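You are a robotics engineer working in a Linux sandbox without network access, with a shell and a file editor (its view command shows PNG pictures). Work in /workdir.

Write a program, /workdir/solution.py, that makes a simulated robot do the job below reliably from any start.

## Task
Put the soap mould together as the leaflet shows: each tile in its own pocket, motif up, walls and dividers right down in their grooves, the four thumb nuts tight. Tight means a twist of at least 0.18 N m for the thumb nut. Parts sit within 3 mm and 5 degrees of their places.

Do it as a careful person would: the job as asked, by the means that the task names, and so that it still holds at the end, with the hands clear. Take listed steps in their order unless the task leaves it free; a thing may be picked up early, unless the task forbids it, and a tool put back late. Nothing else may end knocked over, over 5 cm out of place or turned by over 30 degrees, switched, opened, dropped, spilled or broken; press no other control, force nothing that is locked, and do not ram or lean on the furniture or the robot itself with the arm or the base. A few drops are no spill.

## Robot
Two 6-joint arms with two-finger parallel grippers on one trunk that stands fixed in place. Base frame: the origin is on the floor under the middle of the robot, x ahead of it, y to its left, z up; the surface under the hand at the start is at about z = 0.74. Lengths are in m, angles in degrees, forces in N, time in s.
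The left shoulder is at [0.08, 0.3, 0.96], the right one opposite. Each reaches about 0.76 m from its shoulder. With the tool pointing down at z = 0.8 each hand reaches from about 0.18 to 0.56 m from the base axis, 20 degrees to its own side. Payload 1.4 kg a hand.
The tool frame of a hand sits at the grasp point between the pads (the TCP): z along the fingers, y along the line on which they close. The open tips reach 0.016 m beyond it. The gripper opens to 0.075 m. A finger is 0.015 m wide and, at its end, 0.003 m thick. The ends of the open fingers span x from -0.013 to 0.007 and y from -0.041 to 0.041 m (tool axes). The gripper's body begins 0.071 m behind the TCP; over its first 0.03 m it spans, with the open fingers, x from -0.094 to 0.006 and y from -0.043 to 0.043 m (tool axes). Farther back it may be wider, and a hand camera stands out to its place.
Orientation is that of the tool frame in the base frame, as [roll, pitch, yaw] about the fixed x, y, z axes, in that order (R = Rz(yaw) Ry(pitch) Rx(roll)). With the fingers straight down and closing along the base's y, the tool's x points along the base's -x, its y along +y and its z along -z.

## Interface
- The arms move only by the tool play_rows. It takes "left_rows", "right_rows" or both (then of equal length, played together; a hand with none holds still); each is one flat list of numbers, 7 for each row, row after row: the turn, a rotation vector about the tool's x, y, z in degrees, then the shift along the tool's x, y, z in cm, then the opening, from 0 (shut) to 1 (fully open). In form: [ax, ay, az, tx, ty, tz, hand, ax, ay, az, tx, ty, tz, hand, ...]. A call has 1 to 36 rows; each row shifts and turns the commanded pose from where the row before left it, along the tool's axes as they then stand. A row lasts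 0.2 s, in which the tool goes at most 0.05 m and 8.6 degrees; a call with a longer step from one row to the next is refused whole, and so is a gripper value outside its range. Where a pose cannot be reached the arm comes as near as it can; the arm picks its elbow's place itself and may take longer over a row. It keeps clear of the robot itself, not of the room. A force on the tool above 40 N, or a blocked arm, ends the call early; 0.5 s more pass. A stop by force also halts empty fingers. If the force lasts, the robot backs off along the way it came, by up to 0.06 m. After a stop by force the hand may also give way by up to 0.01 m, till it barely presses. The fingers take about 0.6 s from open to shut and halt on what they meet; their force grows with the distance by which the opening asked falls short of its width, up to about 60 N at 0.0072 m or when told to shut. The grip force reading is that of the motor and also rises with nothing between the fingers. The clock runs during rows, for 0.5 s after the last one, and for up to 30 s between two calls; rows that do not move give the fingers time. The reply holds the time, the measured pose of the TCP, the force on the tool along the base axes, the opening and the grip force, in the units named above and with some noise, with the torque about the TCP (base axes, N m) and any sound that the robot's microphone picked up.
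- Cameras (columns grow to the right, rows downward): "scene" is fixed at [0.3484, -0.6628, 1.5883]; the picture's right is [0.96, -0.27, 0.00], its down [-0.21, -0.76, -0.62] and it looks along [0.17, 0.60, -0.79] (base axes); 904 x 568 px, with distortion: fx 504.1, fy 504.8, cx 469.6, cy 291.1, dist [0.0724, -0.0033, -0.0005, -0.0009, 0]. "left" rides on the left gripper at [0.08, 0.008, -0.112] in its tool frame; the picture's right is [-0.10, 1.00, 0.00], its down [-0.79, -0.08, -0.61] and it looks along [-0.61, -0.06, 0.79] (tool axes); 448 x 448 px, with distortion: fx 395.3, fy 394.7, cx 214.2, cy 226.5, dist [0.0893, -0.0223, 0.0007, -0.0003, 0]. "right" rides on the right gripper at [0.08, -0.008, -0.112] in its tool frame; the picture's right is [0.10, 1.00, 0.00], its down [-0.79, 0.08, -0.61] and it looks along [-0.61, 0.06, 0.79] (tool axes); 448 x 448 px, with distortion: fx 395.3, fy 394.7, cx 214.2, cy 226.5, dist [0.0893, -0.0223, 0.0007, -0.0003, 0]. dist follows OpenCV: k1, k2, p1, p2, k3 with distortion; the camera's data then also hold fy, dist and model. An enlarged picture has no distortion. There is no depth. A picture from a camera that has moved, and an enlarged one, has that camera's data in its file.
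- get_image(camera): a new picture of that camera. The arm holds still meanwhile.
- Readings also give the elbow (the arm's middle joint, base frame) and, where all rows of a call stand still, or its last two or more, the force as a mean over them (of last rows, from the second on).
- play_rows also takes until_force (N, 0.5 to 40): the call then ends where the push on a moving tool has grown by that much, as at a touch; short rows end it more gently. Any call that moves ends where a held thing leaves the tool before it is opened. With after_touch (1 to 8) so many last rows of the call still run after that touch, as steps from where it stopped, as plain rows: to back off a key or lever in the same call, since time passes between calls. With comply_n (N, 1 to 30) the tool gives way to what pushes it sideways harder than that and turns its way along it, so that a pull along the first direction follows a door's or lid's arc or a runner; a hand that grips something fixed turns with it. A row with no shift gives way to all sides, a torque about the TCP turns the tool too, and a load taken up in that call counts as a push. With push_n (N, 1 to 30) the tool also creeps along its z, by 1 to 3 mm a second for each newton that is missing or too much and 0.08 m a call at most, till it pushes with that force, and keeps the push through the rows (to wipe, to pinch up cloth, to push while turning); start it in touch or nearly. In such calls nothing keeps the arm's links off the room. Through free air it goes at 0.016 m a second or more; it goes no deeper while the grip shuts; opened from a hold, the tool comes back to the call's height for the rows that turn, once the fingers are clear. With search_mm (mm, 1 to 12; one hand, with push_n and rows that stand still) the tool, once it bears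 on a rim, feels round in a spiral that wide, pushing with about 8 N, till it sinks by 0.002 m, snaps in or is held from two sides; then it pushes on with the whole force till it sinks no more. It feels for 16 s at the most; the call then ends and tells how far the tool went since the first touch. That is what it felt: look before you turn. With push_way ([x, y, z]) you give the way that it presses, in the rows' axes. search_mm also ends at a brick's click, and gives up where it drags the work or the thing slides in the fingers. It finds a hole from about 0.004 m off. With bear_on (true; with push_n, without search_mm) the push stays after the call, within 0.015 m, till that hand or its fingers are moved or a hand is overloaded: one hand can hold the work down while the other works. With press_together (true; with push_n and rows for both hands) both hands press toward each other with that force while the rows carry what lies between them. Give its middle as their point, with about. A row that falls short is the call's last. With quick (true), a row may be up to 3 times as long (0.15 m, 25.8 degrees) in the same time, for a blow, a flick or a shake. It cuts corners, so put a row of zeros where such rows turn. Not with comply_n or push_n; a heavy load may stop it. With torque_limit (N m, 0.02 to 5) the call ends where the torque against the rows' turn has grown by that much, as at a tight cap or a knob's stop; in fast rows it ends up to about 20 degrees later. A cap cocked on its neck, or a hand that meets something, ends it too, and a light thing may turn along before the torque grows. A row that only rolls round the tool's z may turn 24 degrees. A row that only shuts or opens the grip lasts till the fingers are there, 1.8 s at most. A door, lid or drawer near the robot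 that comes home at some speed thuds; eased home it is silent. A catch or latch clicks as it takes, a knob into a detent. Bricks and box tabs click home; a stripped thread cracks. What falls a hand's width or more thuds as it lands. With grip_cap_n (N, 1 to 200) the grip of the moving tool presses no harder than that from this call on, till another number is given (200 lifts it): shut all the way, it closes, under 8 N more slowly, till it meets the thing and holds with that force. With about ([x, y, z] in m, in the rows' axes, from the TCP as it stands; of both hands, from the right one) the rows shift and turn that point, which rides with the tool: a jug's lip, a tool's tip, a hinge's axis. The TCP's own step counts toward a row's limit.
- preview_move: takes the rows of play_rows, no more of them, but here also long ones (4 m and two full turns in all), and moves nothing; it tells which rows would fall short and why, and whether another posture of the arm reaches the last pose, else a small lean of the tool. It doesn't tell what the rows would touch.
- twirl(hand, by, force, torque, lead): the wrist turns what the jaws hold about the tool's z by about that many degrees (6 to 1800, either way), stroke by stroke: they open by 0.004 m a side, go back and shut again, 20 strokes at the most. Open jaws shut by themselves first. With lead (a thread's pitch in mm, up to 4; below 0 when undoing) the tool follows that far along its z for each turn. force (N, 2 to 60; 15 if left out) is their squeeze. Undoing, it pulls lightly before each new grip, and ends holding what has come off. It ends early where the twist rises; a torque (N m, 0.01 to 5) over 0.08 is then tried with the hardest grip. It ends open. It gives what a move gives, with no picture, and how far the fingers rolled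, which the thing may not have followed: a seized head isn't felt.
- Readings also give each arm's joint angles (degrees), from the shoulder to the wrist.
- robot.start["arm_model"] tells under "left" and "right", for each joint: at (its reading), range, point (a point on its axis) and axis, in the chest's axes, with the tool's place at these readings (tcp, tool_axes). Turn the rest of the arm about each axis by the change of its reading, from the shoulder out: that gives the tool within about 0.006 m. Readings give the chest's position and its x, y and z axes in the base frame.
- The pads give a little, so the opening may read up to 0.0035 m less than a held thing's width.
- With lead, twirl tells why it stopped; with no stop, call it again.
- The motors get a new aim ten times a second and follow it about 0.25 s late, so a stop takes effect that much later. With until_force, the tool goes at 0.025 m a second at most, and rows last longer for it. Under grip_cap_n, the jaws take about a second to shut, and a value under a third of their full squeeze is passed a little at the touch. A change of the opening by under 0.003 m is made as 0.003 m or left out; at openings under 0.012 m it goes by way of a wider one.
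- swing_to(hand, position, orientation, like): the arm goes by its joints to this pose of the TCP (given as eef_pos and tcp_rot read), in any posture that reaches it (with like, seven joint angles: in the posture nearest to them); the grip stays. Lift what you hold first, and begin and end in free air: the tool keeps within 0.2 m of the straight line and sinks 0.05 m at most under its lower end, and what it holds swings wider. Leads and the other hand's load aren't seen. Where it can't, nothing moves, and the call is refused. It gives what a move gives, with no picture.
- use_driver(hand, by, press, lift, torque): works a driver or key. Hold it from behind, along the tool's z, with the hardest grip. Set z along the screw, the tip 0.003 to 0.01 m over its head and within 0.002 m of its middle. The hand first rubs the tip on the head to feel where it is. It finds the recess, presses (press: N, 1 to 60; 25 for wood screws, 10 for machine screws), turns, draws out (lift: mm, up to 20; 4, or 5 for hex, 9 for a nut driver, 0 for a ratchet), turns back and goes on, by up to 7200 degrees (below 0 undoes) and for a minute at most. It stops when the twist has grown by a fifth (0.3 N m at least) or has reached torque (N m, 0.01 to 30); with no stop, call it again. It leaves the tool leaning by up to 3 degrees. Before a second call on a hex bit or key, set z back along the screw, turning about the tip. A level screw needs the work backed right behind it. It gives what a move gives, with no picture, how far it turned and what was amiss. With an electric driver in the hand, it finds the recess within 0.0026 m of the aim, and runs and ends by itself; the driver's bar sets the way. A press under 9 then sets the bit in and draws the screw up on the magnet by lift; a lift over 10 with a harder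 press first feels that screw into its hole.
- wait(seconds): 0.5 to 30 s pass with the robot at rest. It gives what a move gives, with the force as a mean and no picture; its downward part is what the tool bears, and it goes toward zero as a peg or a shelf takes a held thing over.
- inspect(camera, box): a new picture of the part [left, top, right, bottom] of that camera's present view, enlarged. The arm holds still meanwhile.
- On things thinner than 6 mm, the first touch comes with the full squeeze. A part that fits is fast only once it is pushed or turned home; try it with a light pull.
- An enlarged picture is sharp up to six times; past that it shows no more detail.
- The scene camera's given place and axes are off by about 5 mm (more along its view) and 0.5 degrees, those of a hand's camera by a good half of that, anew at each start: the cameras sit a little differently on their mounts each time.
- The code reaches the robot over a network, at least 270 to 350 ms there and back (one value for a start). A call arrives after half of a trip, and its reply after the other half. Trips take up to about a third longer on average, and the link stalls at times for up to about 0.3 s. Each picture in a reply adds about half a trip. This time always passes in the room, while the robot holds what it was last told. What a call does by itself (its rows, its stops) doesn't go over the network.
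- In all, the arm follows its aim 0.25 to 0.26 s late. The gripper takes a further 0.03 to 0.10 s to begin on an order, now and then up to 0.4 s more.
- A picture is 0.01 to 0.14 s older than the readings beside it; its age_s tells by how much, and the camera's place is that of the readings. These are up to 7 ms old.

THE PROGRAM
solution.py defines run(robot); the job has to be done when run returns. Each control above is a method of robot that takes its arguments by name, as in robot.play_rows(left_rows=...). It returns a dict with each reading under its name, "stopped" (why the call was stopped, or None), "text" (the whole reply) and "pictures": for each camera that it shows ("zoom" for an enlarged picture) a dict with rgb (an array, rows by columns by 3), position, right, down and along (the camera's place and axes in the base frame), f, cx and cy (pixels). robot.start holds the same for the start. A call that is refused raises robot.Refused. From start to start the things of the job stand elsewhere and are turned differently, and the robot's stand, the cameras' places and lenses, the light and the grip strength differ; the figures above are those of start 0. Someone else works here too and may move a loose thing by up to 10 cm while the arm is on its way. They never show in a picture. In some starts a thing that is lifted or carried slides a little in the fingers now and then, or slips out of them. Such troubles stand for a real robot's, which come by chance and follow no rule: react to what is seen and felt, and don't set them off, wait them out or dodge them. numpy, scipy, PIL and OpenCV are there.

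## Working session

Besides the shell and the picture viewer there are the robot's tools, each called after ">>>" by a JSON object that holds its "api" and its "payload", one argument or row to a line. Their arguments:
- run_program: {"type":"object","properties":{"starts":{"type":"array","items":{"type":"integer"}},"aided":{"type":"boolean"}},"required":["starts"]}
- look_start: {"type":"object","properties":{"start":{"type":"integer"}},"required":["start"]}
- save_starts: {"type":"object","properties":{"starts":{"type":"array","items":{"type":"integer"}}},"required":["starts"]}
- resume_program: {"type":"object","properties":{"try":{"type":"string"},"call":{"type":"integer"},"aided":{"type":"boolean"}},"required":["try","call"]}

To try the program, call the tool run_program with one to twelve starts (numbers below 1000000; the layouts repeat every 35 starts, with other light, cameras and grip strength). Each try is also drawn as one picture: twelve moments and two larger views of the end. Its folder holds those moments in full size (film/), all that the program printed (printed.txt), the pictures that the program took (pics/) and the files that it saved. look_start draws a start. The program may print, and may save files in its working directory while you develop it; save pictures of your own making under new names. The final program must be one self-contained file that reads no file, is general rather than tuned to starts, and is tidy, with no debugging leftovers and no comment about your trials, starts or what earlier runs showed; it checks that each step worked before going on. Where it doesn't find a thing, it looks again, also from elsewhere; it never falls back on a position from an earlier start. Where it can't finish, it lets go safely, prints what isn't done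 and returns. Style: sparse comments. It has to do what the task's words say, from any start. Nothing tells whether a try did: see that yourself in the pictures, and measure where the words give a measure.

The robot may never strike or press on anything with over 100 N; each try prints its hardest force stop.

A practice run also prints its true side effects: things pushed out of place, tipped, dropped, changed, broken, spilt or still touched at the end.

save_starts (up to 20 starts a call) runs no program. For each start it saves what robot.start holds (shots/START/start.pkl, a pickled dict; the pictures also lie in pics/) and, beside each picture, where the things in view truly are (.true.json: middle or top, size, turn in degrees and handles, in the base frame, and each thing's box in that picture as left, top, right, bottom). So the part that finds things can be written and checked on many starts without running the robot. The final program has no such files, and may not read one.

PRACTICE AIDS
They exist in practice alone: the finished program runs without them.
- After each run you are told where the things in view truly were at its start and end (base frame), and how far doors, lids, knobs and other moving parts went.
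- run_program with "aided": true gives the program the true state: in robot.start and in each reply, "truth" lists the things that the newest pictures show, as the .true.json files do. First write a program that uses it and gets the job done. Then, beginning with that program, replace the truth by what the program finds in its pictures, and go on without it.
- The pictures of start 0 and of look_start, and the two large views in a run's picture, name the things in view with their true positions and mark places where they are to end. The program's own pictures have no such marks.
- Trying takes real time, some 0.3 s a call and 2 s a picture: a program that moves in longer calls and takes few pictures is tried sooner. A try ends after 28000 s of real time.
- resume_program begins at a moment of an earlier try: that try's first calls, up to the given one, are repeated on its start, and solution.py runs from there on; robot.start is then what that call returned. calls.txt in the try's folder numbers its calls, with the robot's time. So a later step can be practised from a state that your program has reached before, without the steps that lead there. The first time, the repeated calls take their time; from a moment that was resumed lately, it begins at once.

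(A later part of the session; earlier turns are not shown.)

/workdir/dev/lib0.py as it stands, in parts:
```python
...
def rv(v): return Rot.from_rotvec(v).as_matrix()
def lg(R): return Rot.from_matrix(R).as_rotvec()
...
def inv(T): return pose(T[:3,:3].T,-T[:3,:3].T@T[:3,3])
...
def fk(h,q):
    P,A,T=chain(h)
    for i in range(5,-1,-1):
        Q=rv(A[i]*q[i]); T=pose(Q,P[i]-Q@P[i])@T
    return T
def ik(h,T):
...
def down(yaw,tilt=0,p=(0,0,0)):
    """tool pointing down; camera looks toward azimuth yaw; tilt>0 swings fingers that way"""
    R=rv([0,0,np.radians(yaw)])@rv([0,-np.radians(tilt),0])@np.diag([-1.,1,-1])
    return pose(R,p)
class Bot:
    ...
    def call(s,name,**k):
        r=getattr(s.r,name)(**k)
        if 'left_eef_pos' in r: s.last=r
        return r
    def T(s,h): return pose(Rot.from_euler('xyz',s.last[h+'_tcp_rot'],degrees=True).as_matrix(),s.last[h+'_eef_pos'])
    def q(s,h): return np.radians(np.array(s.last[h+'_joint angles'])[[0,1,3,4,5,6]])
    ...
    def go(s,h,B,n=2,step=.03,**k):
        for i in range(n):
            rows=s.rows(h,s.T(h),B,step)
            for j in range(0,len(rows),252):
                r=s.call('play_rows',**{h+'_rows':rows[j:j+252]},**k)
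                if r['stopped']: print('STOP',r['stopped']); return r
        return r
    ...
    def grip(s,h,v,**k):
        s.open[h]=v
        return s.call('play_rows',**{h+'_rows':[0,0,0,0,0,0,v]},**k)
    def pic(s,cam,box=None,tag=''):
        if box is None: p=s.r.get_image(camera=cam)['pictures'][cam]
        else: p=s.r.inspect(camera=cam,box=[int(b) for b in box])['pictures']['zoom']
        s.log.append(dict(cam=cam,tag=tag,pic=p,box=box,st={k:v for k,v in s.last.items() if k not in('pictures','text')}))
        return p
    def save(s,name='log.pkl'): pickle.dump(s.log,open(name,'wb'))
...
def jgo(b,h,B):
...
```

```bash
cd /workdir && cat dev/lib0.py dev/core.py dev/build.py dev/layouts.py dev/show.py dev/sheet.py
```

```text
import numpy as np, pickle
from scipy.spatial.transform import Rotation as Rot
np.set_printoptions(precision=4,suppress=True,linewidth=170)
def rv(v): return Rot.from_rotvec(v).as_matrix()
def lg(R): return Rot.from_matrix(R).as_rotvec()
def pose(R,p):
    T=np.eye(4);T[:3,:3]=R;T[:3,3]=p;return T
def inv(T): return pose(T[:3,:3].T,-T[:3,:3].T@T[:3,3])
SIDE={'left':1,'right':-1}
LIM=np.radians([[-148,173],[-88,118],[2,175],[-88,88],[2,178],[-118,118]])
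def chain(h):
    s=SIDE[h]
    P=np.array([[.06,.3*s,.96],[.08,.3*s,.96],[.08,.3*s,1.224],[.02,.3*s,1.469],[.02,.3*s,1.543],[.02,.3*s,1.543]])
    A=np.array([[0,0,-s],[0,1,0],[0,1,0],[0,1,0],[-s,0,0],[0,1,0]],float)
    T=pose(np.array([[1,0,0],[0,0,-s],[0,s,0]]),[.064,.1337*s,1.543])
    return P,A,T
def fk(h,q):
    P,A,T=chain(h)
    for i in range(5,-1,-1):
        Q=rv(A[i]*q[i]); T=pose(Q,P[i]-Q@P[i])@T
    return T
def ik(h,T):
    s=SIDE[h]; x,z=T[:3,0],T[:3,2]
    W=T[:3,3]-.1663*z-.044*x-[.06,.3*s,.96]
    az=np.arctan2(W[1],W[0]); e=np.array([np.cos(az),np.sin(az),0]); n=np.array([-e[1],e[0],0])
    q5=np.arccos(np.clip(-s*z@n,-1,1)); phi=np.arctan2(z@e,z[2])%(2*np.pi)
    v=e*np.cos(phi)-np.array([0,0,np.sin(phi)])
    q6=-s*np.arctan2(np.cross(v,x)@z,v@x)
    r=W@e-.02-.074*np.sin(phi); hh=W[2]-.074*np.cos(phi)
    a,b=.264,np.hypot(.06,.245); d=np.hypot(r,hh)
    c=(d*d-a*a-b*b)/(2*a*b)
    if abs(c)>1: return None
    el=np.arccos(c); q3=el+np.arctan2(.06,.245)
    q2=np.arctan2(r,hh)-np.arctan2(b*np.sin(el),a+b*c)
    return np.array([-s*az,q2,q3,phi-q2-q3,q5,q6])
def down(yaw,tilt=0,p=(0,0,0)):
    """tool pointing down; camera looks toward azimuth yaw; tilt>0 swings fingers that way"""
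    R=rv([0,0,np.radians(yaw)])@rv([0,-np.radians(tilt),0])@np.diag([-1.,1,-1])
    return pose(R,p)
class Bot:
    def __init__(s,robot):
        s.r=robot; s.last=robot.start; s.log=[]; s.open={h:min(1,robot.start[h+'_opening']/.075) for h in SIDE}
    def call(s,name,**k):
        r=getattr(s.r,name)(**k)
        if 'left_eef_pos' in r: s.last=r
        return r
    def T(s,h): return pose(Rot.from_euler('xyz',s.last[h+'_tcp_rot'],degrees=True).as_matrix(),s.last[h+'_eef_pos'])
    def q(s,h): return np.radians(np.array(s.last[h+'_joint angles'])[[0,1,3,4,5,6]])
    def rows(s,h,A,B,step=.03,ang=7,opening=None):
        w=lg(A[:3,:3].T@B[:3,:3]); d=B[:3,3]-A[:3,3]
        n=int(max(1,np.ceil(np.linalg.norm(d)/step),np.ceil(np.degrees(np.linalg.norm(w))/ang)))
        out=[]
        for i in range(n):
            R=A[:3,:3]@rv(w*i/n)
            out+=[*np.degrees(w/n),*(R.T@d/n*100),s.open[h] if opening is None else opening]
        return [float(x) for x in out]
    def go(s,h,B,n=2,step=.03,**k):
        for i in range(n):
            rows=s.rows(h,s.T(h),B,step)
            for j in range(0,len(rows),252):
                r=s.call('play_rows',**{h+'_rows':rows[j:j+252]},**k)
                if r['stopped']: print('STOP',r['stopped']); return r
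        return r
    def err(s,h,B):
        A=s.T(h); return np.r_[(B[:3,3]-A[:3,3])*1000,np.degrees(lg(B[:3,:3]@A[:3,:3].T))]
    def grip(s,h,v,**k):
        s.open[h]=v
        return s.call('play_rows',**{h+'_rows':[0,0,0,0,0,0,v]},**k)
    def pic(s,cam,box=None,tag=''):
        if box is None: p=s.r.get_image(camera=cam)['pictures'][cam]
        else: p=s.r.inspect(camera=cam,box=[int(b) for b in box])['pictures']['zoom']
        s.log.append(dict(cam=cam,tag=tag,pic=p,box=box,st={k:v for k,v in s.last.items() if k not in('pictures','text')}))
        return p
    def save(s,name='log.pkl'): pickle.dump(s.log,open(name,'wb'))
def ok(h,B,m=.06):
    q=ik(h,B); return q is not None and (q>LIM[:,0]+m).all() and (q<LIM[:,1]-m).all() and q[2]>.5
def jgo(b,h,B):
    q0,q1=b.q(h),ik(h,B); A=b.T(h); rows=[]
    n=1
    while True:
        Ts=[fk(h,q0+(q1-q0)*i/n) for i in range(n+1)]
        if all(np.linalg.norm((inv(a)@c)[:3,3])<.04 and np.linalg.norm(lg((inv(a)@c)[:3,:3]))<.14 for a,c in zip(Ts,Ts[1:])): break
        n+=1
    for a,c in zip(Ts,Ts[1:]):
        D=inv(a)@c; rows+=[*np.degrees(lg(D[:3,:3])),*(D[:3,3]*100),b.open[h]]
    rows=[float(x) for x in rows]
    for j in range(0,len(rows),252):
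        r=b.call('play_rows',**{h+'_rows':rows[j:j+252]})
        if r['stopped']: print('STOP',r['stopped'])
import sys,pickle,time,glob,json; sys.path.insert(0,'/workdir/dev')
for _f in sorted(glob.glob('/workdir/src/*.py')): exec(compile(open(_f).read(),_f,'exec'))
from sheet import sheet
np.set_printoptions(precision=3,suppress=True,linewidth=170)
def overlay(view,edges,k=1):
    im=view.rgb[...,::-1].copy(); im[view.free==0]=im[view.free==0]//2+np.uint8([40,0,0])
    im=cv2.resize(im,None,fx=k,fy=k,interpolation=cv2.INTER_CUBIC)
    for e in edges:
        if e.view is not view: continue
        if not hasattr(e,'clear'): e.locate({}).measure(1.5)
        for u,c,o in zip(e.uv,e.clear,e.offset):
            x,y=np.round((u+.5)*k-.5).astype(int)
            im[max(y,0):y+2,max(x,0):x+2]=(255,0,255) if c>.2 and abs(o)<1 else (255,255,0)
    return im
import glob,sys
def source(extra=()):
    return ''.join(open(f).read() for f in sorted(glob.glob('/workdir/src/*.py')))+''.join('\n'+open(f).read() for f in extra)
if __name__=='__main__':
    open('/workdir/solution.py','w').write(source(sys.argv[1:]).rstrip()+'\n')
import json,pickle,numpy as np,cv2
def things(s):
    t=json.load(open(f'/workdir/shots/{s}/pics/000_scene.true.json'))['things']
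    for c in ['left','right']:
        for x in json.load(open(f'/workdir/shots/{s}/pics/000_{c}.true.json'))['things']:
            if not any(y['name']==x['name'] and y['centre']==x['centre'] for y in t): t.append(x)
    return t
if __name__=='__main__':
    S=230
    W=np.full((9*190,4*400,3),255,np.uint8)
    for s in range(35):
        ox,oy=(s%4)*400,(s//4)*190
        def P(p): return (int(ox+200-p[1]*S),int(oy+205-p[0]*S))
        for sg in (1,-1):
            pts=[P((0.06+0.52*np.cos(a),sg*0.3+0.52*np.sin(a))) for a in np.linspace(-1.4,1.4,30)]
            cv2.polylines(W,[np.array(pts)],False,(200,200,255))
        for x in things(s):
            a=np.radians(x['yaw']);R=np.array([[np.cos(a),-np.sin(a)],[np.sin(a),np.cos(a)]])
            c=np.array([[1,1],[1,-1],[-1,-1],[-1,1]])*np.array(x['size'][:2])/2@R.T+x['centre'][:2]
            cv2.polylines(W,[np.array([P(p) for p in c])],True,(0,0,0))
            if x['name']=='mould base': cv2.circle(W,P(R@[0,-0.1]+x['centre'][:2]),3,(0,0,255),-1)
        cv2.putText(W,str(s),(ox+10,oy+30),0,0.7,(255,0,0))
    cv2.imwrite('/workdir/pics/layouts.png',W)
    st={}
    for s in range(35):
        for x in things(s):
            c=x['centre']; st.setdefault(x['name'],[]).append([c[0],c[1],np.hypot(c[0]-.06,c[1]-.3),np.hypot(c[0]-.06,c[1]+.3),x['yaw']%180])
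    for k,v in st.items():
        v=np.array(v); print(k,len(v),v.min(0).round(2),v.max(0).round(2))
import sys,pickle,cv2
from sheet import sheet
L=pickle.load(open(sys.argv[1],'rb')); cols,h=int(sys.argv[2]),int(sys.argv[3])
idx=eval(sys.argv[4]) if len(sys.argv)>4 else range(len(L))
ims=[]
for i in idx:
    im=L[i]['pic']['rgb'][...,::-1].copy(); cv2.putText(im,f"{i} {L[i]['tag']}",(4,20),0,.7,(0,255,255),2); ims.append(im)
sheet(ims,'/workdir/pics/s.png',cols,h)
print([(i,l['tag']) for i,l in enumerate(L)] if len(L)<60 else len(L))
import sys,cv2,numpy as np
def sheet(ims,out,cols=3,h=448):
    ims=[cv2.resize(i,(int(i.shape[1]*h/i.shape[0]),h),interpolation=cv2.INTER_AREA if i.shape[0]>h else cv2.INTER_CUBIC) for i in ims]
    w=max(i.shape[1] for i in ims); rows=(len(ims)+cols-1)//cols
    W=np.zeros((rows*h,cols*w,3),np.uint8)
    for k,i in enumerate(ims): W[k//cols*h:k//cols*h+h,k%cols*w:k%cols*w+i.shape[1]]=i
    cv2.imwrite(out,W)
if __name__=='__main__':
    cols,h=int(sys.argv[1]),int(sys.argv[2])
    ims=[]
    for f in sys.argv[3:]:
        i=cv2.imread(f); cv2.putText(i,f.split('/')[-1][:-4],(4,14),0,.45,(0,255,255)); ims.append(i)
    sheet(ims,'/workdir/pics/s.png',cols,h)
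```

View /workdir/start0/pics/000_scene.png

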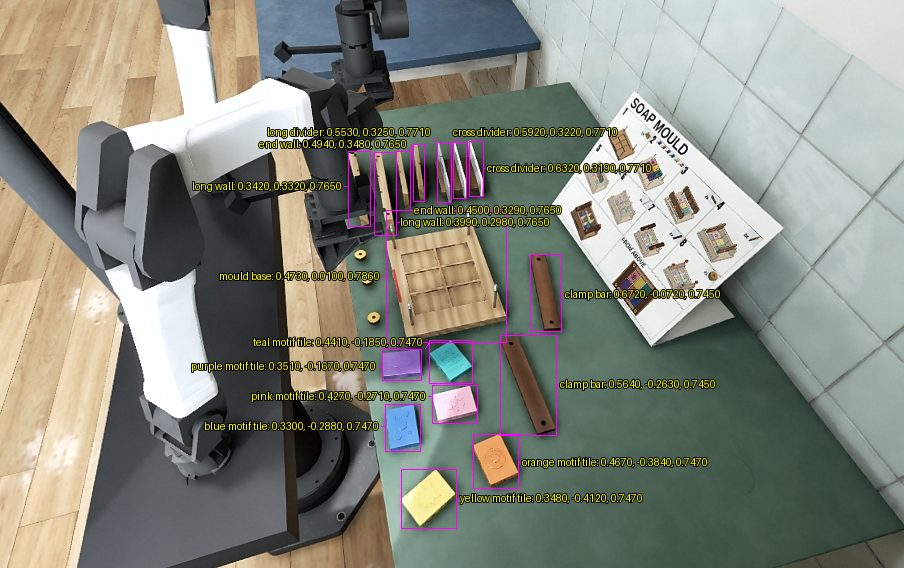

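View /workdir/pics/layouts.png

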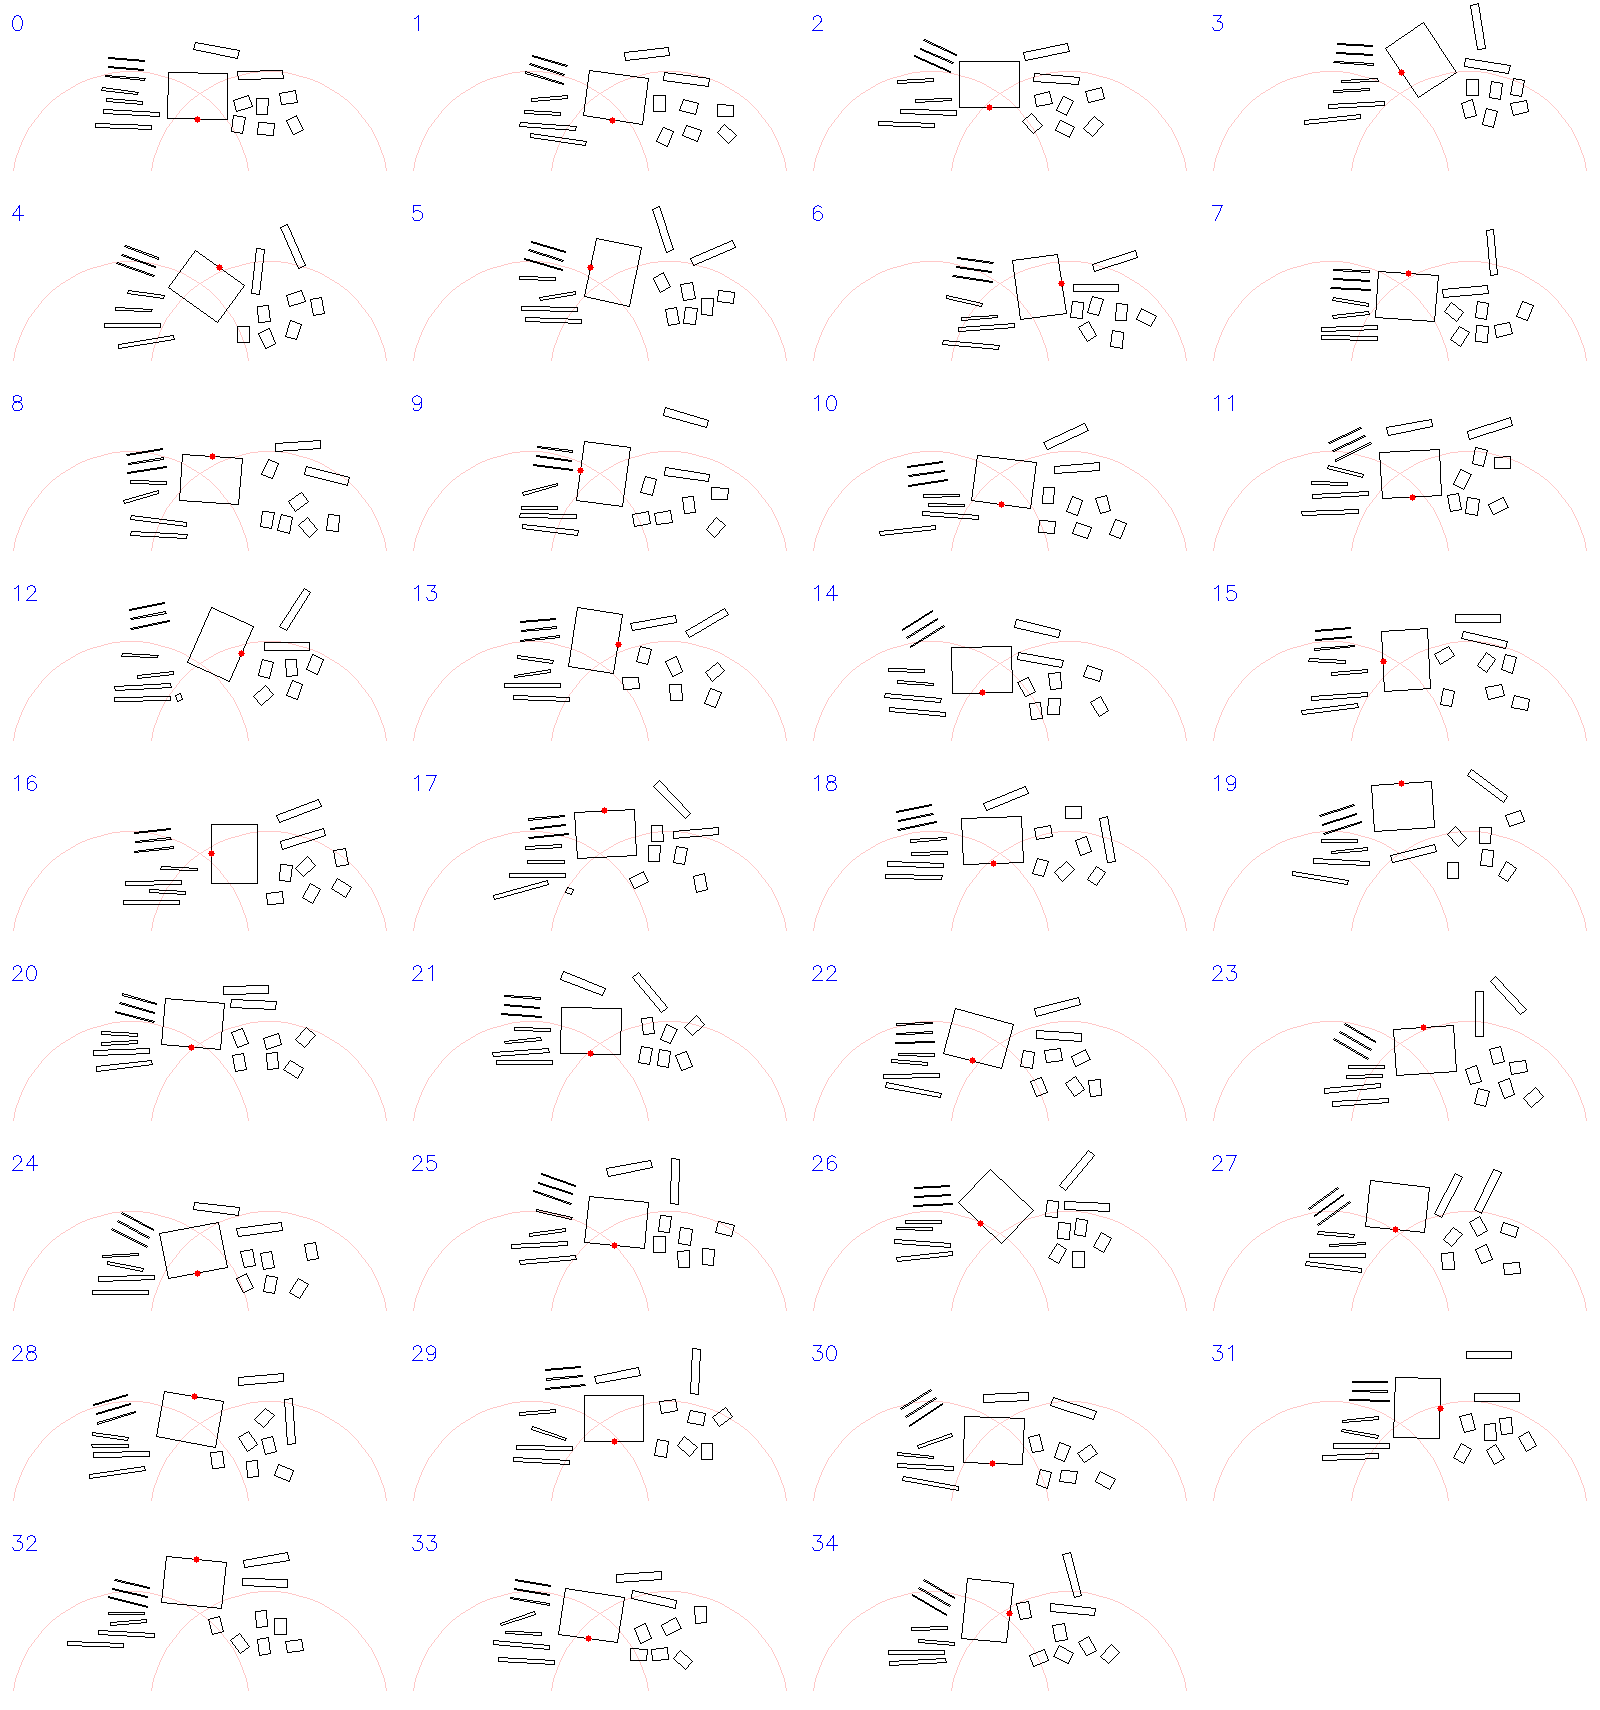

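```bash
cd /workdir && cat shots/0/pics/000_scene.true.json | head -c 3500; ls runs; ls runs/008*; cat runs/008*/printed.txt | tail -20; cat dev/e4.py dev/e3.py
```

```text
{"time_s": 0.0, "things": [{"name": "mould base", "centre": [0.473, 0.01, 0.786], "size": [0.26, 0.2, 0.091], "yaw": -91.0, "tilt": 0, "foot_top_z": [0.74, 0.831], "box": [386, 210, 506, 342]}, {"name": "pink motif tile", "centre": [0.427, -0.271, 0.747], "size": [0.05, 0.07, 0.014], "yaw": -91.0, "tilt": 0, "foot_top_z": [0.74, 0.754], "box": [432, 385, 477, 423]}, {"name": "yellow motif tile", "centre": [0.348, -0.412, 0.747], "size": [0.05, 0.07, 0.014], "yaw": 116.0, "tilt": 0, "foot_top_z": [0.74, 0.754], "box": [401, 469, 456, 528]}, {"name": "teal motif tile", "centre": [0.441, -0.185, 0.747], "size": [0.05, 0.07, 0.014], "yaw": 20.0, "tilt": 0, "foot_top_z": [0.74, 0.754], "box": [429, 340, 472, 383]}, {"name": "purple motif tile", "centre": [0.351, -0.167, 0.747], "size": [0.05, 0.07, 0.014], "yaw": -99.0, "tilt": 0, "foot_top_z": [0.74, 0.754], "box": [382, 349, 421, 380]}, {"name": "orange motif tile", "centre": [0.467, -0.384, 0.747], "size": [0.05, 0.07, 0.014], "yaw": -172.0, "tilt": 0, "foot_top_z": [0.74, 0.754], "box": [473, 434, 518, 488]}, {"name": "blue motif tile", "centre": [0.33, -0.288, 0.747], "size": [0.05, 0.07, 0.014], "yaw": -3.0, "tilt": 0, "foot_top_z": [0.74, 0.754], "box": [385, 404, 420, 451]}, {"name": "long wall", "centre": [0.342, 0.332, 0.765], "size": [0.244, 0.018, 0.05], "yaw": -92.0, "tilt": 0, "foot_top_z": [0.74, 0.79], "box": [348, 151, 370, 226]}, {"name": "end wall", "centre": [0.45, 0.329, 0.765], "size": [0.157, 0.012, 0.05], "yaw": 86.0, "tilt": 0, "foot_top_z": [0.74, 0.79], "box": [396, 151, 410, 210]}, {"name": "cross divider", "centre": [0.592, 0.322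, 0.771], "size": [0.155, 0.005, 0.05], "yaw": -95.0, "tilt": 0, "foot_top_z": [0.746, 0.796], "box": [453, 142, 466, 198]}, {"name": "clamp bar", "centre": [0.564, -0.263, 0.745], "size": [0.196, 0.034, 0.01], "yaw": -89.0, "tilt": 0, "foot_top_z": [0.74, 0.75], "box": [500, 335, 556, 435]}, {"name": "long wall", "centre": [0.399, 0.298, 0.765], "size": [0.244, 0.018, 0.05], "yaw": 87.0, "tilt": 0, "foot_top_z": [0.74, 0.79], "box": [374, 152, 396, 235]}, {"name": "end wall", "centre": [0.494, 0.348, 0.765], "size": [0.157, 0.012, 0.05], "yaw": -97.0, "tilt": 0, "foot_top_z": [0.74, 0.79], "box": [413, 144, 424, 201]}, {"name": "cross divider", "centre": [0.632, 0.319, 0.771], "size": [0.155, 0.005, 0.05], "yaw": -95.0, "tilt": 0, "foot_top_z": [0.746, 0.796], "box": [469, 141, 483, 196]}, {"name": "clamp bar", "centre": [0.672, -0.072, 0.745], "size": [0.196, 0.034, 0.01], "yaw": 79.0, "tilt": 0, "foot_top_z": [0.74, 0.75], "box": [530, 254, 561, 331]}, {"name": "long divider", "centre": [0.553, 0.325, 0.771], "size": [0.172, 0.005, 0.05], "yaw": -95.0, "tilt": 0, "foot_top_z": [0.746, 0.796], "box": [437, 142, 451, 202]}]}003_start1
004_start1
005_start0
006_start0
007_start0
007_start11
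008_start0
calls.txt
film
film.png
log.pkl
pics
printed.txt
solution.py
def run(robot):
    b=Bot(robot)
    jgo(b,'right',down(80,45,(.36,-.06,.96)))
    for yaw,o in ((0,1),(0,0),(-100,0),(-100,1),(85,1)):
        B=down(yaw,0,(.36,.25,.87))
        if not ok('left',B): print('no',yaw); continue
        jgo(b,'left',B); b.grip('left',o); b.call('play_rows',left_rows=[0,0,0,0,0,0,o]*2)
        p=b.pic('right',[0,0,448,448],'hand')
        for off,w in (([-.02,0,-.06],110),([0,0,-.005],38)):
            X=np.array([p['right'],p['down'],p['along']])@((b.T('left')@np.r_[off,1])[:3]-p['position'])
            u=395*X[:2]/X[2]+[214,226]
            b.pic('right',[u[0]-w,u[1]-w,u[0]+w,u[1]+w],'hand')
    b.save()
def ok(h,B,m=.06):
    q=ik(h,B); return q is not None and (q>LIM[:,0]+m).all() and (q<LIM[:,1]-m).all() and q[2]>.5
def jgo(b,h,B):
    q0,q1=b.q(h),ik(h,B); A=b.T(h); rows=[]
    n=1
    while True:
        Ts=[fk(h,q0+(q1-q0)*i/n) for i in range(n+1)]
        if all(np.linalg.norm((inv(a)@c)[:3,3])<.04 and np.linalg.norm(lg((inv(a)@c)[:3,:3]))<.14 for a,c in zip(Ts,Ts[1:])): break
        n+=1
    for a,c in zip(Ts,Ts[1:]):
        D=inv(a)@c; rows+=[*np.degrees(lg(D[:3,:3])),*(D[:3,3]*100),b.open[h]]
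    rows=[float(x) for x in rows]
    for j in range(0,len(rows),252):
        r=b.call('play_rows',**{h+'_rows':rows[j:j+252]})
        if r['stopped']: print('STOP',r['stopped'])
def run(robot):
    b=Bot(robot); rng=np.random.default_rng(1)
    base=[t for t in robot.start['truth'] if t['name']=='mould base'][0]; c=np.array(base['centre'])
    print(base)
    park={h:down(s*40,0,(.26,s*.5,.98)) for h,s in SIDE.items()}
    for h in SIDE: jgo(b,h,park[h])
    for h,s in SIDE.items():
        k=0
        while k<22:
            B=down(rng.uniform(-140,140),rng.uniform(-20,35)); B[:3,:3]=B[:3,:3]@rv([rng.uniform(-.3,.3),0,0])
            cam=np.array([.08,.008*s,-.112]); al=np.array([-.61,-.06*s,.79])+np.array([.79,.08*s,.61])*.2; al/=np.linalg.norm(al)
            B[:3,3]=np.r_[c[:2]+rng.uniform(-.04,.04,2),.756]-B[:3,:3]@(cam+al*rng.uniform(.24,.42))
            if not ok(h,B) or B[2,3]<.89 or B[0,3]<.24 or (B@[.1,0,-.1,1])[2]<.93 or (B[:3,:3]@al)[2]>-.6: continue
            jgo(b,h,B); b.pic(h,None,'base'); k+=1
        jgo(b,h,down(-s*25,10,(c[0]-.08,c[1]+s*.05,.9)))
        for o in (1,.66,.33,0):
            b.grip(h,o); b.call('play_rows',**{h+'_rows':[0,0,0,0,0,0,o]*2}); b.pic(h,[0,0,448,448],'fingers'); b.pic(h,[100,110,340,350],'tips')
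        b.grip(h,1)
        jgo(b,h,park[h])
    # the right camera looks at the left hand
    jgo(b,'right',down(80,35,(.36,-.12,1.0)))
    for yaw in (0,-90,-140):
        B=down(yaw,0,(.34,.22,.9))
        if ok('left',B):
            jgo(b,'left',B); b.pic('right',[0,0,448,448],'hand')
            p=robot.start['pictures']['scene']; X=np.array([p['right'],p['down'],p['along']])@(np.array([.34,.22,.98])-p['position'])
            u=p['f']*X[:2]/X[2]+[p['cx'],p['cy']]
            b.pic('scene',[max(0,u[0]-90),max(0,u[1]-70),u[0]+90,u[1]+70],'hand')
    b.save()
```

```bash
cd /workdir && cat > dev/e5.py <<'EOF'
def run(robot):
    b=Bot(robot)
    def rep(h,tag): print(tag,h,b.T(h)[:3,3],b.last[h+'_ft_force'],b.last[h+'_opening'],b.last[h+'_finger_force'],b.last['stopped'])
    # base by its stud
    jgo(b,'left',down(0,0,(.35,.33,.98)))
    jgo(b,'right',down(90,0,(.388,-.0925,.90)))
    b.pic('right',None,'above')
    b.go('right',down(90,0,(.388,-.0925,.795)))
    b.pic('right',None,'at')
    b.grip('right',0); b.grip('right',0); rep('right','grip')
    b.pic('right',None,'gripped')
    for x in (.40,.42,.44,.455):
        b.go('right',down(90,0,(x,-.0925,.795)),n=1); rep('right','pull')
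    b.pic('right',None,'pulled')
    b.grip('right',1); b.grip('right',1)
    b.go('right',down(90,0,(.45,-.0925,.9)),n=1)
    jgo(b,'right',down(0,0,(.3,-.3,.95)))
    # rack by a divider
    jgo(b,'left',down(90,0,(.553,.325,.88)))
    b.grip('left',.4); b.grip('left',.4)
    b.pic('left',None,'above')
    b.go('left',down(90,0,(.553,.325,.785)))
    b.grip('left',0); b.grip('left',0); rep('left','grip')
    b.pic('left',None,'gripped')
    for x in (.545,.535,.525):
        b.go('left',down(90,0,(x,.325,.785)),n=1); rep('left','pull')
    b.pic('left',None,'pulled')
    b.grip('left',.4); b.grip('left',.4)
    b.go('left',down(90,0,(.52,.325,.9)),n=1)
    b.pic('scene',None,'end')
    b.save()
EOF
cat dev/lib0.py dev/e5.py > solution.py
```

```text
(no output)
```

>>> {"api": "run_program", "payload": {
  "starts": [0],
  "aided": true
}}

```text
start 0: the program ran to its end; ended at 43 s after 35 calls; force stops 0; side effects: none; picture: runs/009_start0/film.png
truly, at the start (base frame, m): mould base middle [0.473, 0.01, 0.786], turned -91.0 degrees; pink motif tile middle [0.427, -0.271, 0.747], turned -91.0 degrees; yellow motif tile middle [0.348, -0.412, 0.747], turned 116.0 degrees; teal motif tile middle [0.441, -0.185, 0.747], turned 20.0 degrees; purple motif tile middle [0.351, -0.167, 0.747], turned -99.0 degrees; orange motif tile middle [0.467, -0.384, 0.747], turned -172.0 degrees; blue motif tile middle [0.33, -0.288, 0.747], turned -3.0 degrees; long wall middle [0.342, 0.332, 0.765], turned -92.0 degrees; end wall middle [0.45, 0.329, 0.765], turned 86.0 degrees; cross divider middle [0.592, 0.322, 0.771], turned -95.0 degrees; clamp bar middle [0.564, -0.263, 0.745], turned -89.0 degrees; long wall middle [0.399, 0.298, 0.765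], turned 87.0 degrees; end wall middle [0.494, 0.348, 0.765], turned -97.0 degrees; cross divider middle [0.632, 0.319, 0.771], turned -95.0 degrees; clamp bar middle [0.672, -0.072, 0.745], turned 79.0 degrees; long divider middle [0.553, 0.325, 0.771], turned -95.0 degrees
truly, at the end (base frame, m): mould base middle [0.522, 0.027, 0.786], turned -78.0 degrees; pink motif tile middle [0.427, -0.271, 0.747], turned -91.0 degrees; yellow motif tile middle [0.348, -0.412, 0.747], turned 116.0 degrees; teal motif tile middle [0.441, -0.185, 0.747], turned 20.0 degrees; purple motif tile middle [0.351, -0.167, 0.747], turned -99.0 degrees; orange motif tile middle [0.467, -0.384, 0.747], turned -172.0 degrees; blue motif tile middle [0.33, -0.288, 0.747], turned -3.0 degrees; long wall middle [0.342, 0.332, 0.765], turned -92.0 degrees; end wall middle [0.45, 0.329, 0.765], turned 86.0 degrees; cross divider middle [0.559, 0.322, 0.771], turned -90.0 degrees; clamp bar middle [0.564, -0.263, 0.745], turned -89.0 degrees; long wall middle [0.399, 0.298, 0.765], turned 87.0 degrees; end wall middle [0.494, 0.348, 0.765], turned -97.0 degrees; cross divider middle [0.598, 0.319, 0.771], turned -90.0 degrees; clamp bar middle [0.672, -0.072, 0.745], turned 79.0 degrees; long divider middle [0.523, 0.322, 0.771], turned -90.0 degrees
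grip right [ 0.3851 -0.0935  0.7938] [-2.5, 0.5, 0.4] 0.0055 59.5 None
pull right [ 0.3941 -0.098   0.7956] [-4.9, -4.0, -1.8] 0.0055 60.1 None
pull right [ 0.4134 -0.0967  0.7966] [-1.2, -0.1, -3.8] 0.0055 60.4 None
pull right [ 0.4439 -0.0901  0.7939] [-4.8, -5.0, -3.3] 0.0052 59.8 None
pull right [ 0.4577 -0.089   0.7962] [-4.5, -4.1, -2.6] 0.0052 59.9 None
grip left [0.5531 0.3247 0.7839] [0.3, 1.0, 2.2] 0.0041 60.4 None
pull left [0.5503 0.3243 0.784 ] [5.5, 0.7, 3.5] 0.0041 60.0 None
pull left [0.5342 0.325  0.784 ] [5.2, 1.5, 1.1] 0.0041 59.8 None
pull left [0.5222 0.3242 0.7845] [3.9, 0.1, -2.2] 0.0041 59.8 None
```

```bash
cd /workdir && cat > dev/e5.py <<'EOF'
def run(robot):
    b=Bot(robot)
    def rep(h,tag): print(tag,h,b.T(h)[:3,3],b.last[h+'_ft_force'],b.last[h+'_opening'],b.last[h+'_finger_force'],b.last['stopped'])
    T={t['name']:t for t in robot.start['truth']}
    base=T['mould base']; a=np.radians(base['yaw']); R=rv([0,0,a])
    studs=[np.array(base['centre'])+R@[x,y,0] for x in(-.104,.104) for y in(-.0835,.0835)]
    s=min(studs,key=lambda p:np.hypot(p[0]-.06,p[1]+.3)); print(s)
    jgo(b,'left',down(0,0,(.35,.33,.98)))
    jgo(b,'right',down(30,5,(s[0],s[1],.90)))
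    b.pic('right',None,'above')
    b.go('right',down(30,5,(s[0],s[1],.795)))
    b.grip('right',0); b.grip('right',0); rep('right','grip')
    for k in range(1,7):
        b.go('right',down(30,5,(s[0]-.015*k,s[1]+.025*k,.795)),n=1); rep('right','pull')
    b.pic('right',None,'pulled')
    b.grip('right',1); b.grip('right',1)
    p=b.T('right')[:3,3]
    b.go('right',down(30,5,(p[0],p[1],.9)),n=1)
    jgo(b,'right',down(0,0,(.3,-.3,.95)))
    d=min([t for t in robot.start['truth'] if 'divider' in t['name']],key=lambda t:t['centre'][0]); x,y=d['centre'][:2]; print(d)
    yaw=d['yaw']%180
    def G(x,z):
        B=down(yaw,0,(x,y,z)); B[:3,:3]=rv([0,-np.radians(22),0])@B[:3,:3]; return B
    jgo(b,'left',G(x-.03,.9))
    b.grip('left',.5); b.grip('left',.5)
    b.go('left',G(x,.83))
    b.go('left',G(x,.788))
    b.pic('left',None,'at')
    for k in range(1,8):
        b.go('left',G(x-.014*k,.788),n=1); rep('left','pull')
    b.pic('left',None,'pulled')
    b.go('left',G(x-.09,.788),n=1)
    b.go('left',G(x-.09,.88),n=1)
    b.pic('scene',None,'end')
    b.save()
EOF
cat dev/lib0.py dev/e5.py > solution.py
```

```text
(no output)
```

>>> {"api": "run_program", "payload": {
  "starts": [12],
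  "aided": true
}}

```text
start 12: the program ran to its end; ended at 48 s after 37 calls; force stops 0; side effects: none; picture: runs/010_start12/film.png
truly, at the start (base frame, m): mould base middle [0.567, -0.09, 0.786], turned -24.0 degrees; pink motif tile middle [0.467, -0.397, 0.747], turned -86.0 degrees; teal motif tile middle [0.461, -0.286, 0.747], turned -106.0 degrees; purple motif tile middle [0.346, -0.276, 0.747], turned -138.0 degrees; orange motif tile middle [0.48, -0.5, 0.747], turned 68.0 degrees; blue motif tile middle [0.368, -0.412, 0.747], turned -110.0 degrees; long wall middle [0.33, 0.249, 0.765], turned 91.0 degrees; end wall middle [0.435, 0.194, 0.765], turned 97.0 degrees; cross divider middle [0.692, 0.224, 0.771], turned -79.0 degrees; clamp bar middle [0.56, -0.38, 0.745], turned -90.0 degrees; long wall middle [0.381, 0.248, 0.765], turned 93.0 degrees; end wall middle [0.519, 0.261, 0.765], turned -93.0 degrees; cross divider middle [0.732, 0.231, 0.771], turned -79.0 degrees; clamp bar middle [0.719, -0.414, 0.745], turned -33.0 degrees; long divider middle [0.653, 0.216, 0.771], turned -79.0 degrees; thumb nut middle [0.336, 0.09, 0.747], turned -158.0 degrees
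truly, at the end (base frame, m): mould base middle [0.469, -0.052, 0.786], turned -73.0 degrees; pink motif tile middle [0.467, -0.397, 0.747], turned -86.0 degrees; yellow motif tile middle [0.365, -0.532, 0.747], turned 122.0 degrees; teal motif tile middle [0.461, -0.286, 0.747], turned -106.0 degrees; purple motif tile middle [0.346, -0.276, 0.747], turned -138.0 degrees; orange motif tile middle [0.48, -0.5, 0.747], turned 68.0 degrees; blue motif tile middle [0.368, -0.412, 0.747], turned -110.0 degrees; long wall middle [0.33, 0.249, 0.765], turned 91.0 degrees; end wall middle [0.435, 0.194, 0.765], turned 97.0 degrees; cross divider middle [0.616, 0.222, 0.771], turned -77.0 degrees; clamp bar middle [0.56, -0.38, 0.745], turned -90.0 degrees; long wall middle [0.381, 0.248, 0.765], turned 93.0 degrees; end wall middle [0.519, 0.261, 0.765], turned -93.0 degrees; cross divider middle [0.655, 0.231, 0.771], turned -77.0 degrees; clamp bar middle [0.719, -0.414, 0.745], turned -33.0 degrees; long divider middle [0.577, 0.213, 0.771], turned -77.0 degrees
[ 0.438 -0.124  0.786]
grip right [ 0.4363 -0.1229  0.7934] [-0.6, 0.4, 0.3] 0.0053 52.5 None
pull right [ 0.4216 -0.1049  0.7941] [4.3, -0.7, -0.3] 0.0056 51.9 None
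pull right [ 0.4011 -0.0773  0.7941] [2.2, -2.4, 0.4] 0.0053 52.3 None
pull right [ 0.3894 -0.0465  0.7954] [-3.7, -1.7, -2.2] 0.0053 51.6 None
pull right [ 0.3851 -0.0184  0.7953] [0.3, -2.0, -1.7] 0.0056 52.3 None
pull right [0.3689 0.0041 0.7949] [-2.2, -3.3, -2.3] 0.0053 52.9 None
pull right [0.3515 0.0302 0.7951] [-0.3, -4.6, -1.2] 0.0053 51.8 None
{'name': 'long divider', 'centre': [0.653, 0.216, 0.771], 'size': [0.172, 0.005, 0.05], 'yaw': -79.0, 'tilt': 0, 'foot_top_z': [0.746, 0.796]}
pull left [0.6367 0.2157 0.7847] [5.1, -0.2, -1.7] 0.0381 0.0 None
pull left [0.6275 0.2163 0.7885] [4.4, 0.1, -1.2] 0.0381 0.5 None
pull left [0.6131 0.217  0.7885] [4.4, 0.6, -0.3] 0.0381 0.5 None
pull left [0.5968 0.2159 0.789 ] [4.7, 0.2, -0.2] 0.0381 0.4 None
pull left [0.5825 0.2155 0.7883] [-0.9, 0.1, -0.4] 0.0381 0.0 None
pull left [0.5701 0.2153 0.7884] [3.7, 0.4, -1.0] 0.0381 0.4 None
pull left [0.5557 0.2157 0.7883] [3.0, -0.9, 0.1] 0.0378 0.0 None
```

```bash
cd /workdir
cat > dev/e6.py <<'EOF'
def run(robot):
    b=Bot(robot); rng=np.random.default_rng(0); out=[]
    h='right'
    C=[b.T(h)]
    def play(Ts,tag):
        rows=[]
        for T in Ts:
            D=inv(C[0])@T; rows+=[*np.degrees(lg(D[:3,:3])),*(D[:3,3]*100),1]; C[0]=T
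        r=b.call('play_rows',right_rows=[float(x) for x in rows])
        out.append(dict(tag=tag,cmd=C[0],got=b.T(h),q=b.q(h),f=r['right_ft_force'],t=r['t']))
    q0=ik(h,C[0]); q1=ik(h,down(40,0,(.40,-.03,.88)))
    play([fk(h,q0+(q1-q0)*i/12) for i in range(1,13)],'go')
    for i in range(3): play([C[0]],'still')
    for sg,n in((1,10),(-1,16),(1,8)):
        for i in range(n):
            q1=q1+sg*np.radians([.05,.05,.05,.1,.1,.1]); play([fk(h,q1)],'ramp')
    for i in range(24):
        q1=q1+np.radians(rng.normal(size=6))*[.05,.2,.8][i%3]; play([fk(h,q1)],'rand')
    for i in range(14):
        q1=q1+np.radians(rng.normal(size=6))*.3
        play([fk(h,q1+np.radians(a)*np.array([1,-1,1,2,2,2])) for a in (.5,.5,-.4,-.4,.3,.3,-.2,-.2,.12,.12,-.06,-.06,0)],'dither')
    pickle.dump(out,open('log.pkl','wb'))
EOF
cat dev/lib0.py dev/e6.py > solution.py
```

```text
(no output)
```

>>> {"api": "run_program", "payload": {
  "starts": [0,11]
}}

```text
start 0: the program ran to its end; ended at 113 s after 76 calls; force stops 0; side effects: none; picture: runs/011_start0/film.png
truly, at the start (base frame, m): mould base middle [0.473, 0.01, 0.786], turned -91.0 degrees; pink motif tile middle [0.427, -0.271, 0.747], turned -91.0 degrees; yellow motif tile middle [0.348, -0.412, 0.747], turned 116.0 degrees; teal motif tile middle [0.441, -0.185, 0.747], turned 20.0 degrees; purple motif tile middle [0.351, -0.167, 0.747], turned -99.0 degrees; orange motif tile middle [0.467, -0.384, 0.747], turned -172.0 degrees; blue motif tile middle [0.33, -0.288, 0.747], turned -3.0 degrees; long wall middle [0.342, 0.332, 0.765], turned -92.0 degrees; end wall middle [0.45, 0.329, 0.765], turned 86.0 degrees; cross divider middle [0.592, 0.322, 0.771], turned -95.0 degrees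; clamp bar middle [0.564, -0.263, 0.745], turned -89.0 degrees; long wall middle [0.399, 0.298, 0.765], turned 87.0 degrees; end wall middle [0.494, 0.348, 0.765], turned -97.0 degrees; cross divider middle [0.632, 0.319, 0.771], turned -95.0 degrees; clamp bar middle [0.672, -0.072, 0.745], turned 79.0 degrees; long divider middle [0.553, 0.325, 0.771], turned -95.0 degrees
truly, at the end (base frame, m): mould base middle [0.473, 0.01, 0.786], turned -91.0 degrees; pink motif tile middle [0.427, -0.271, 0.747], turned -91.0 degrees; yellow motif tile middle [0.348, -0.412, 0.747], turned 116.0 degrees; teal motif tile middle [0.441, -0.185, 0.747], turned 20.0 degrees; purple motif tile middle [0.351, -0.167, 0.747], turned -99.0 degrees; orange motif tile middle [0.467, -0.384, 0.747], turned -172.0 degrees; blue motif tile middle [0.33, -0.288, 0.747], turned -3.0 degrees; long wall middle [0.342, 0.332, 0.765], turned -92.0 degrees; end wall middle [0.45, 0.329, 0.765], turned 86.0 degrees; cross divider middle [0.592, 0.322, 0.771], turned -95.0 degrees; clamp bar middle [0.564, -0.263, 0.745], turned -89.0 degrees; long wall middle [0.399, 0.298, 0.765], turned 87.0 degrees; end wall middle [0.494, 0.348, 0.765], turned -97.0 degrees; cross divider middle [0.632, 0.319, 0.771], turned -95.0 degrees; clamp bar middle [0.672, -0.072, 0.745], turned 79.0 degrees; long divider middle [0.553, 0.325, 0.771], turned -95.0 degrees

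start 11: the program ran to its end; ended at 118 s after 76 calls; force stops 0; side effects: none; picture: runs/011_start11/film.png
truly, at the start (base frame, m): mould base middle [0.481, -0.047, 0.786], turned -87.0 degrees; pink motif tile middle [0.557, -0.346, 0.747], turned -104.0 degrees; yellow motif tile middle [0.343, -0.429, 0.747], turned 25.0 degrees; teal motif tile middle [0.459, -0.271, 0.747], turned -116.0 degrees; purple motif tile middle [0.36, -0.237, 0.747], turned -81.0 degrees; orange motif tile middle [0.531, -0.445, 0.747], turned -179.0 degrees; blue motif tile middle [0.342, -0.315, 0.747], turned -97.0 degrees; long wall middle [0.317, 0.304, 0.765], turned -88.0 degrees; end wall middle [0.441, 0.307, 0.765], turned 89.0 degrees; cross divider middle [0.615, 0.222, 0.771], turned -64.0 degrees; clamp bar middle [0.68, -0.391, 0.745], turned 108.0 degrees; long wall middle [0.393, 0.258, 0.765], turned 93.0 degrees; end wall middle [0.494, 0.236, 0.765], turned -104.0 degrees; cross divider middle [0.65, 0.239, 0.771], turned -64.0 degrees; clamp bar middle [0.686, -0.042, 0.745], turned -79.0 degrees; long divider middle [0.579, 0.204, 0.771], turned -64.0 degrees
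truly, at the end (base frame, m): mould base middle [0.481, -0.047, 0.786], turned -87.0 degrees; pink motif tile middle [0.557, -0.346, 0.747], turned -104.0 degrees; yellow motif tile middle [0.343, -0.429, 0.747], turned 25.0 degrees; teal motif tile middle [0.459, -0.271, 0.747], turned -116.0 degrees; purple motif tile middle [0.36, -0.237, 0.747], turned -81.0 degrees; blue motif tile middle [0.342, -0.315, 0.747], turned -97.0 degrees; long wall middle [0.317, 0.304, 0.765], turned -88.0 degrees; end wall middle [0.441, 0.307, 0.765], turned 89.0 degrees; cross divider middle [0.615, 0.222, 0.771], turned -64.0 degrees; clamp bar middle [0.68, -0.391, 0.745], turned 108.0 degrees; long wall middle [0.393, 0.258, 0.765], turned 93.0 degrees; end wall middle [0.494, 0.236, 0.765], turned -104.0 degrees; cross divider middle [0.65, 0.239, 0.771], turned -64.0 degrees; clamp bar middle [0.686, -0.042, 0.745], turned -79.0 degrees; long divider middle [0.579, 0.204, 0.771], turned -64.0 degrees; thumb nut middle [0.327, 0.086, 0.747], turned 29.0 degrees
```

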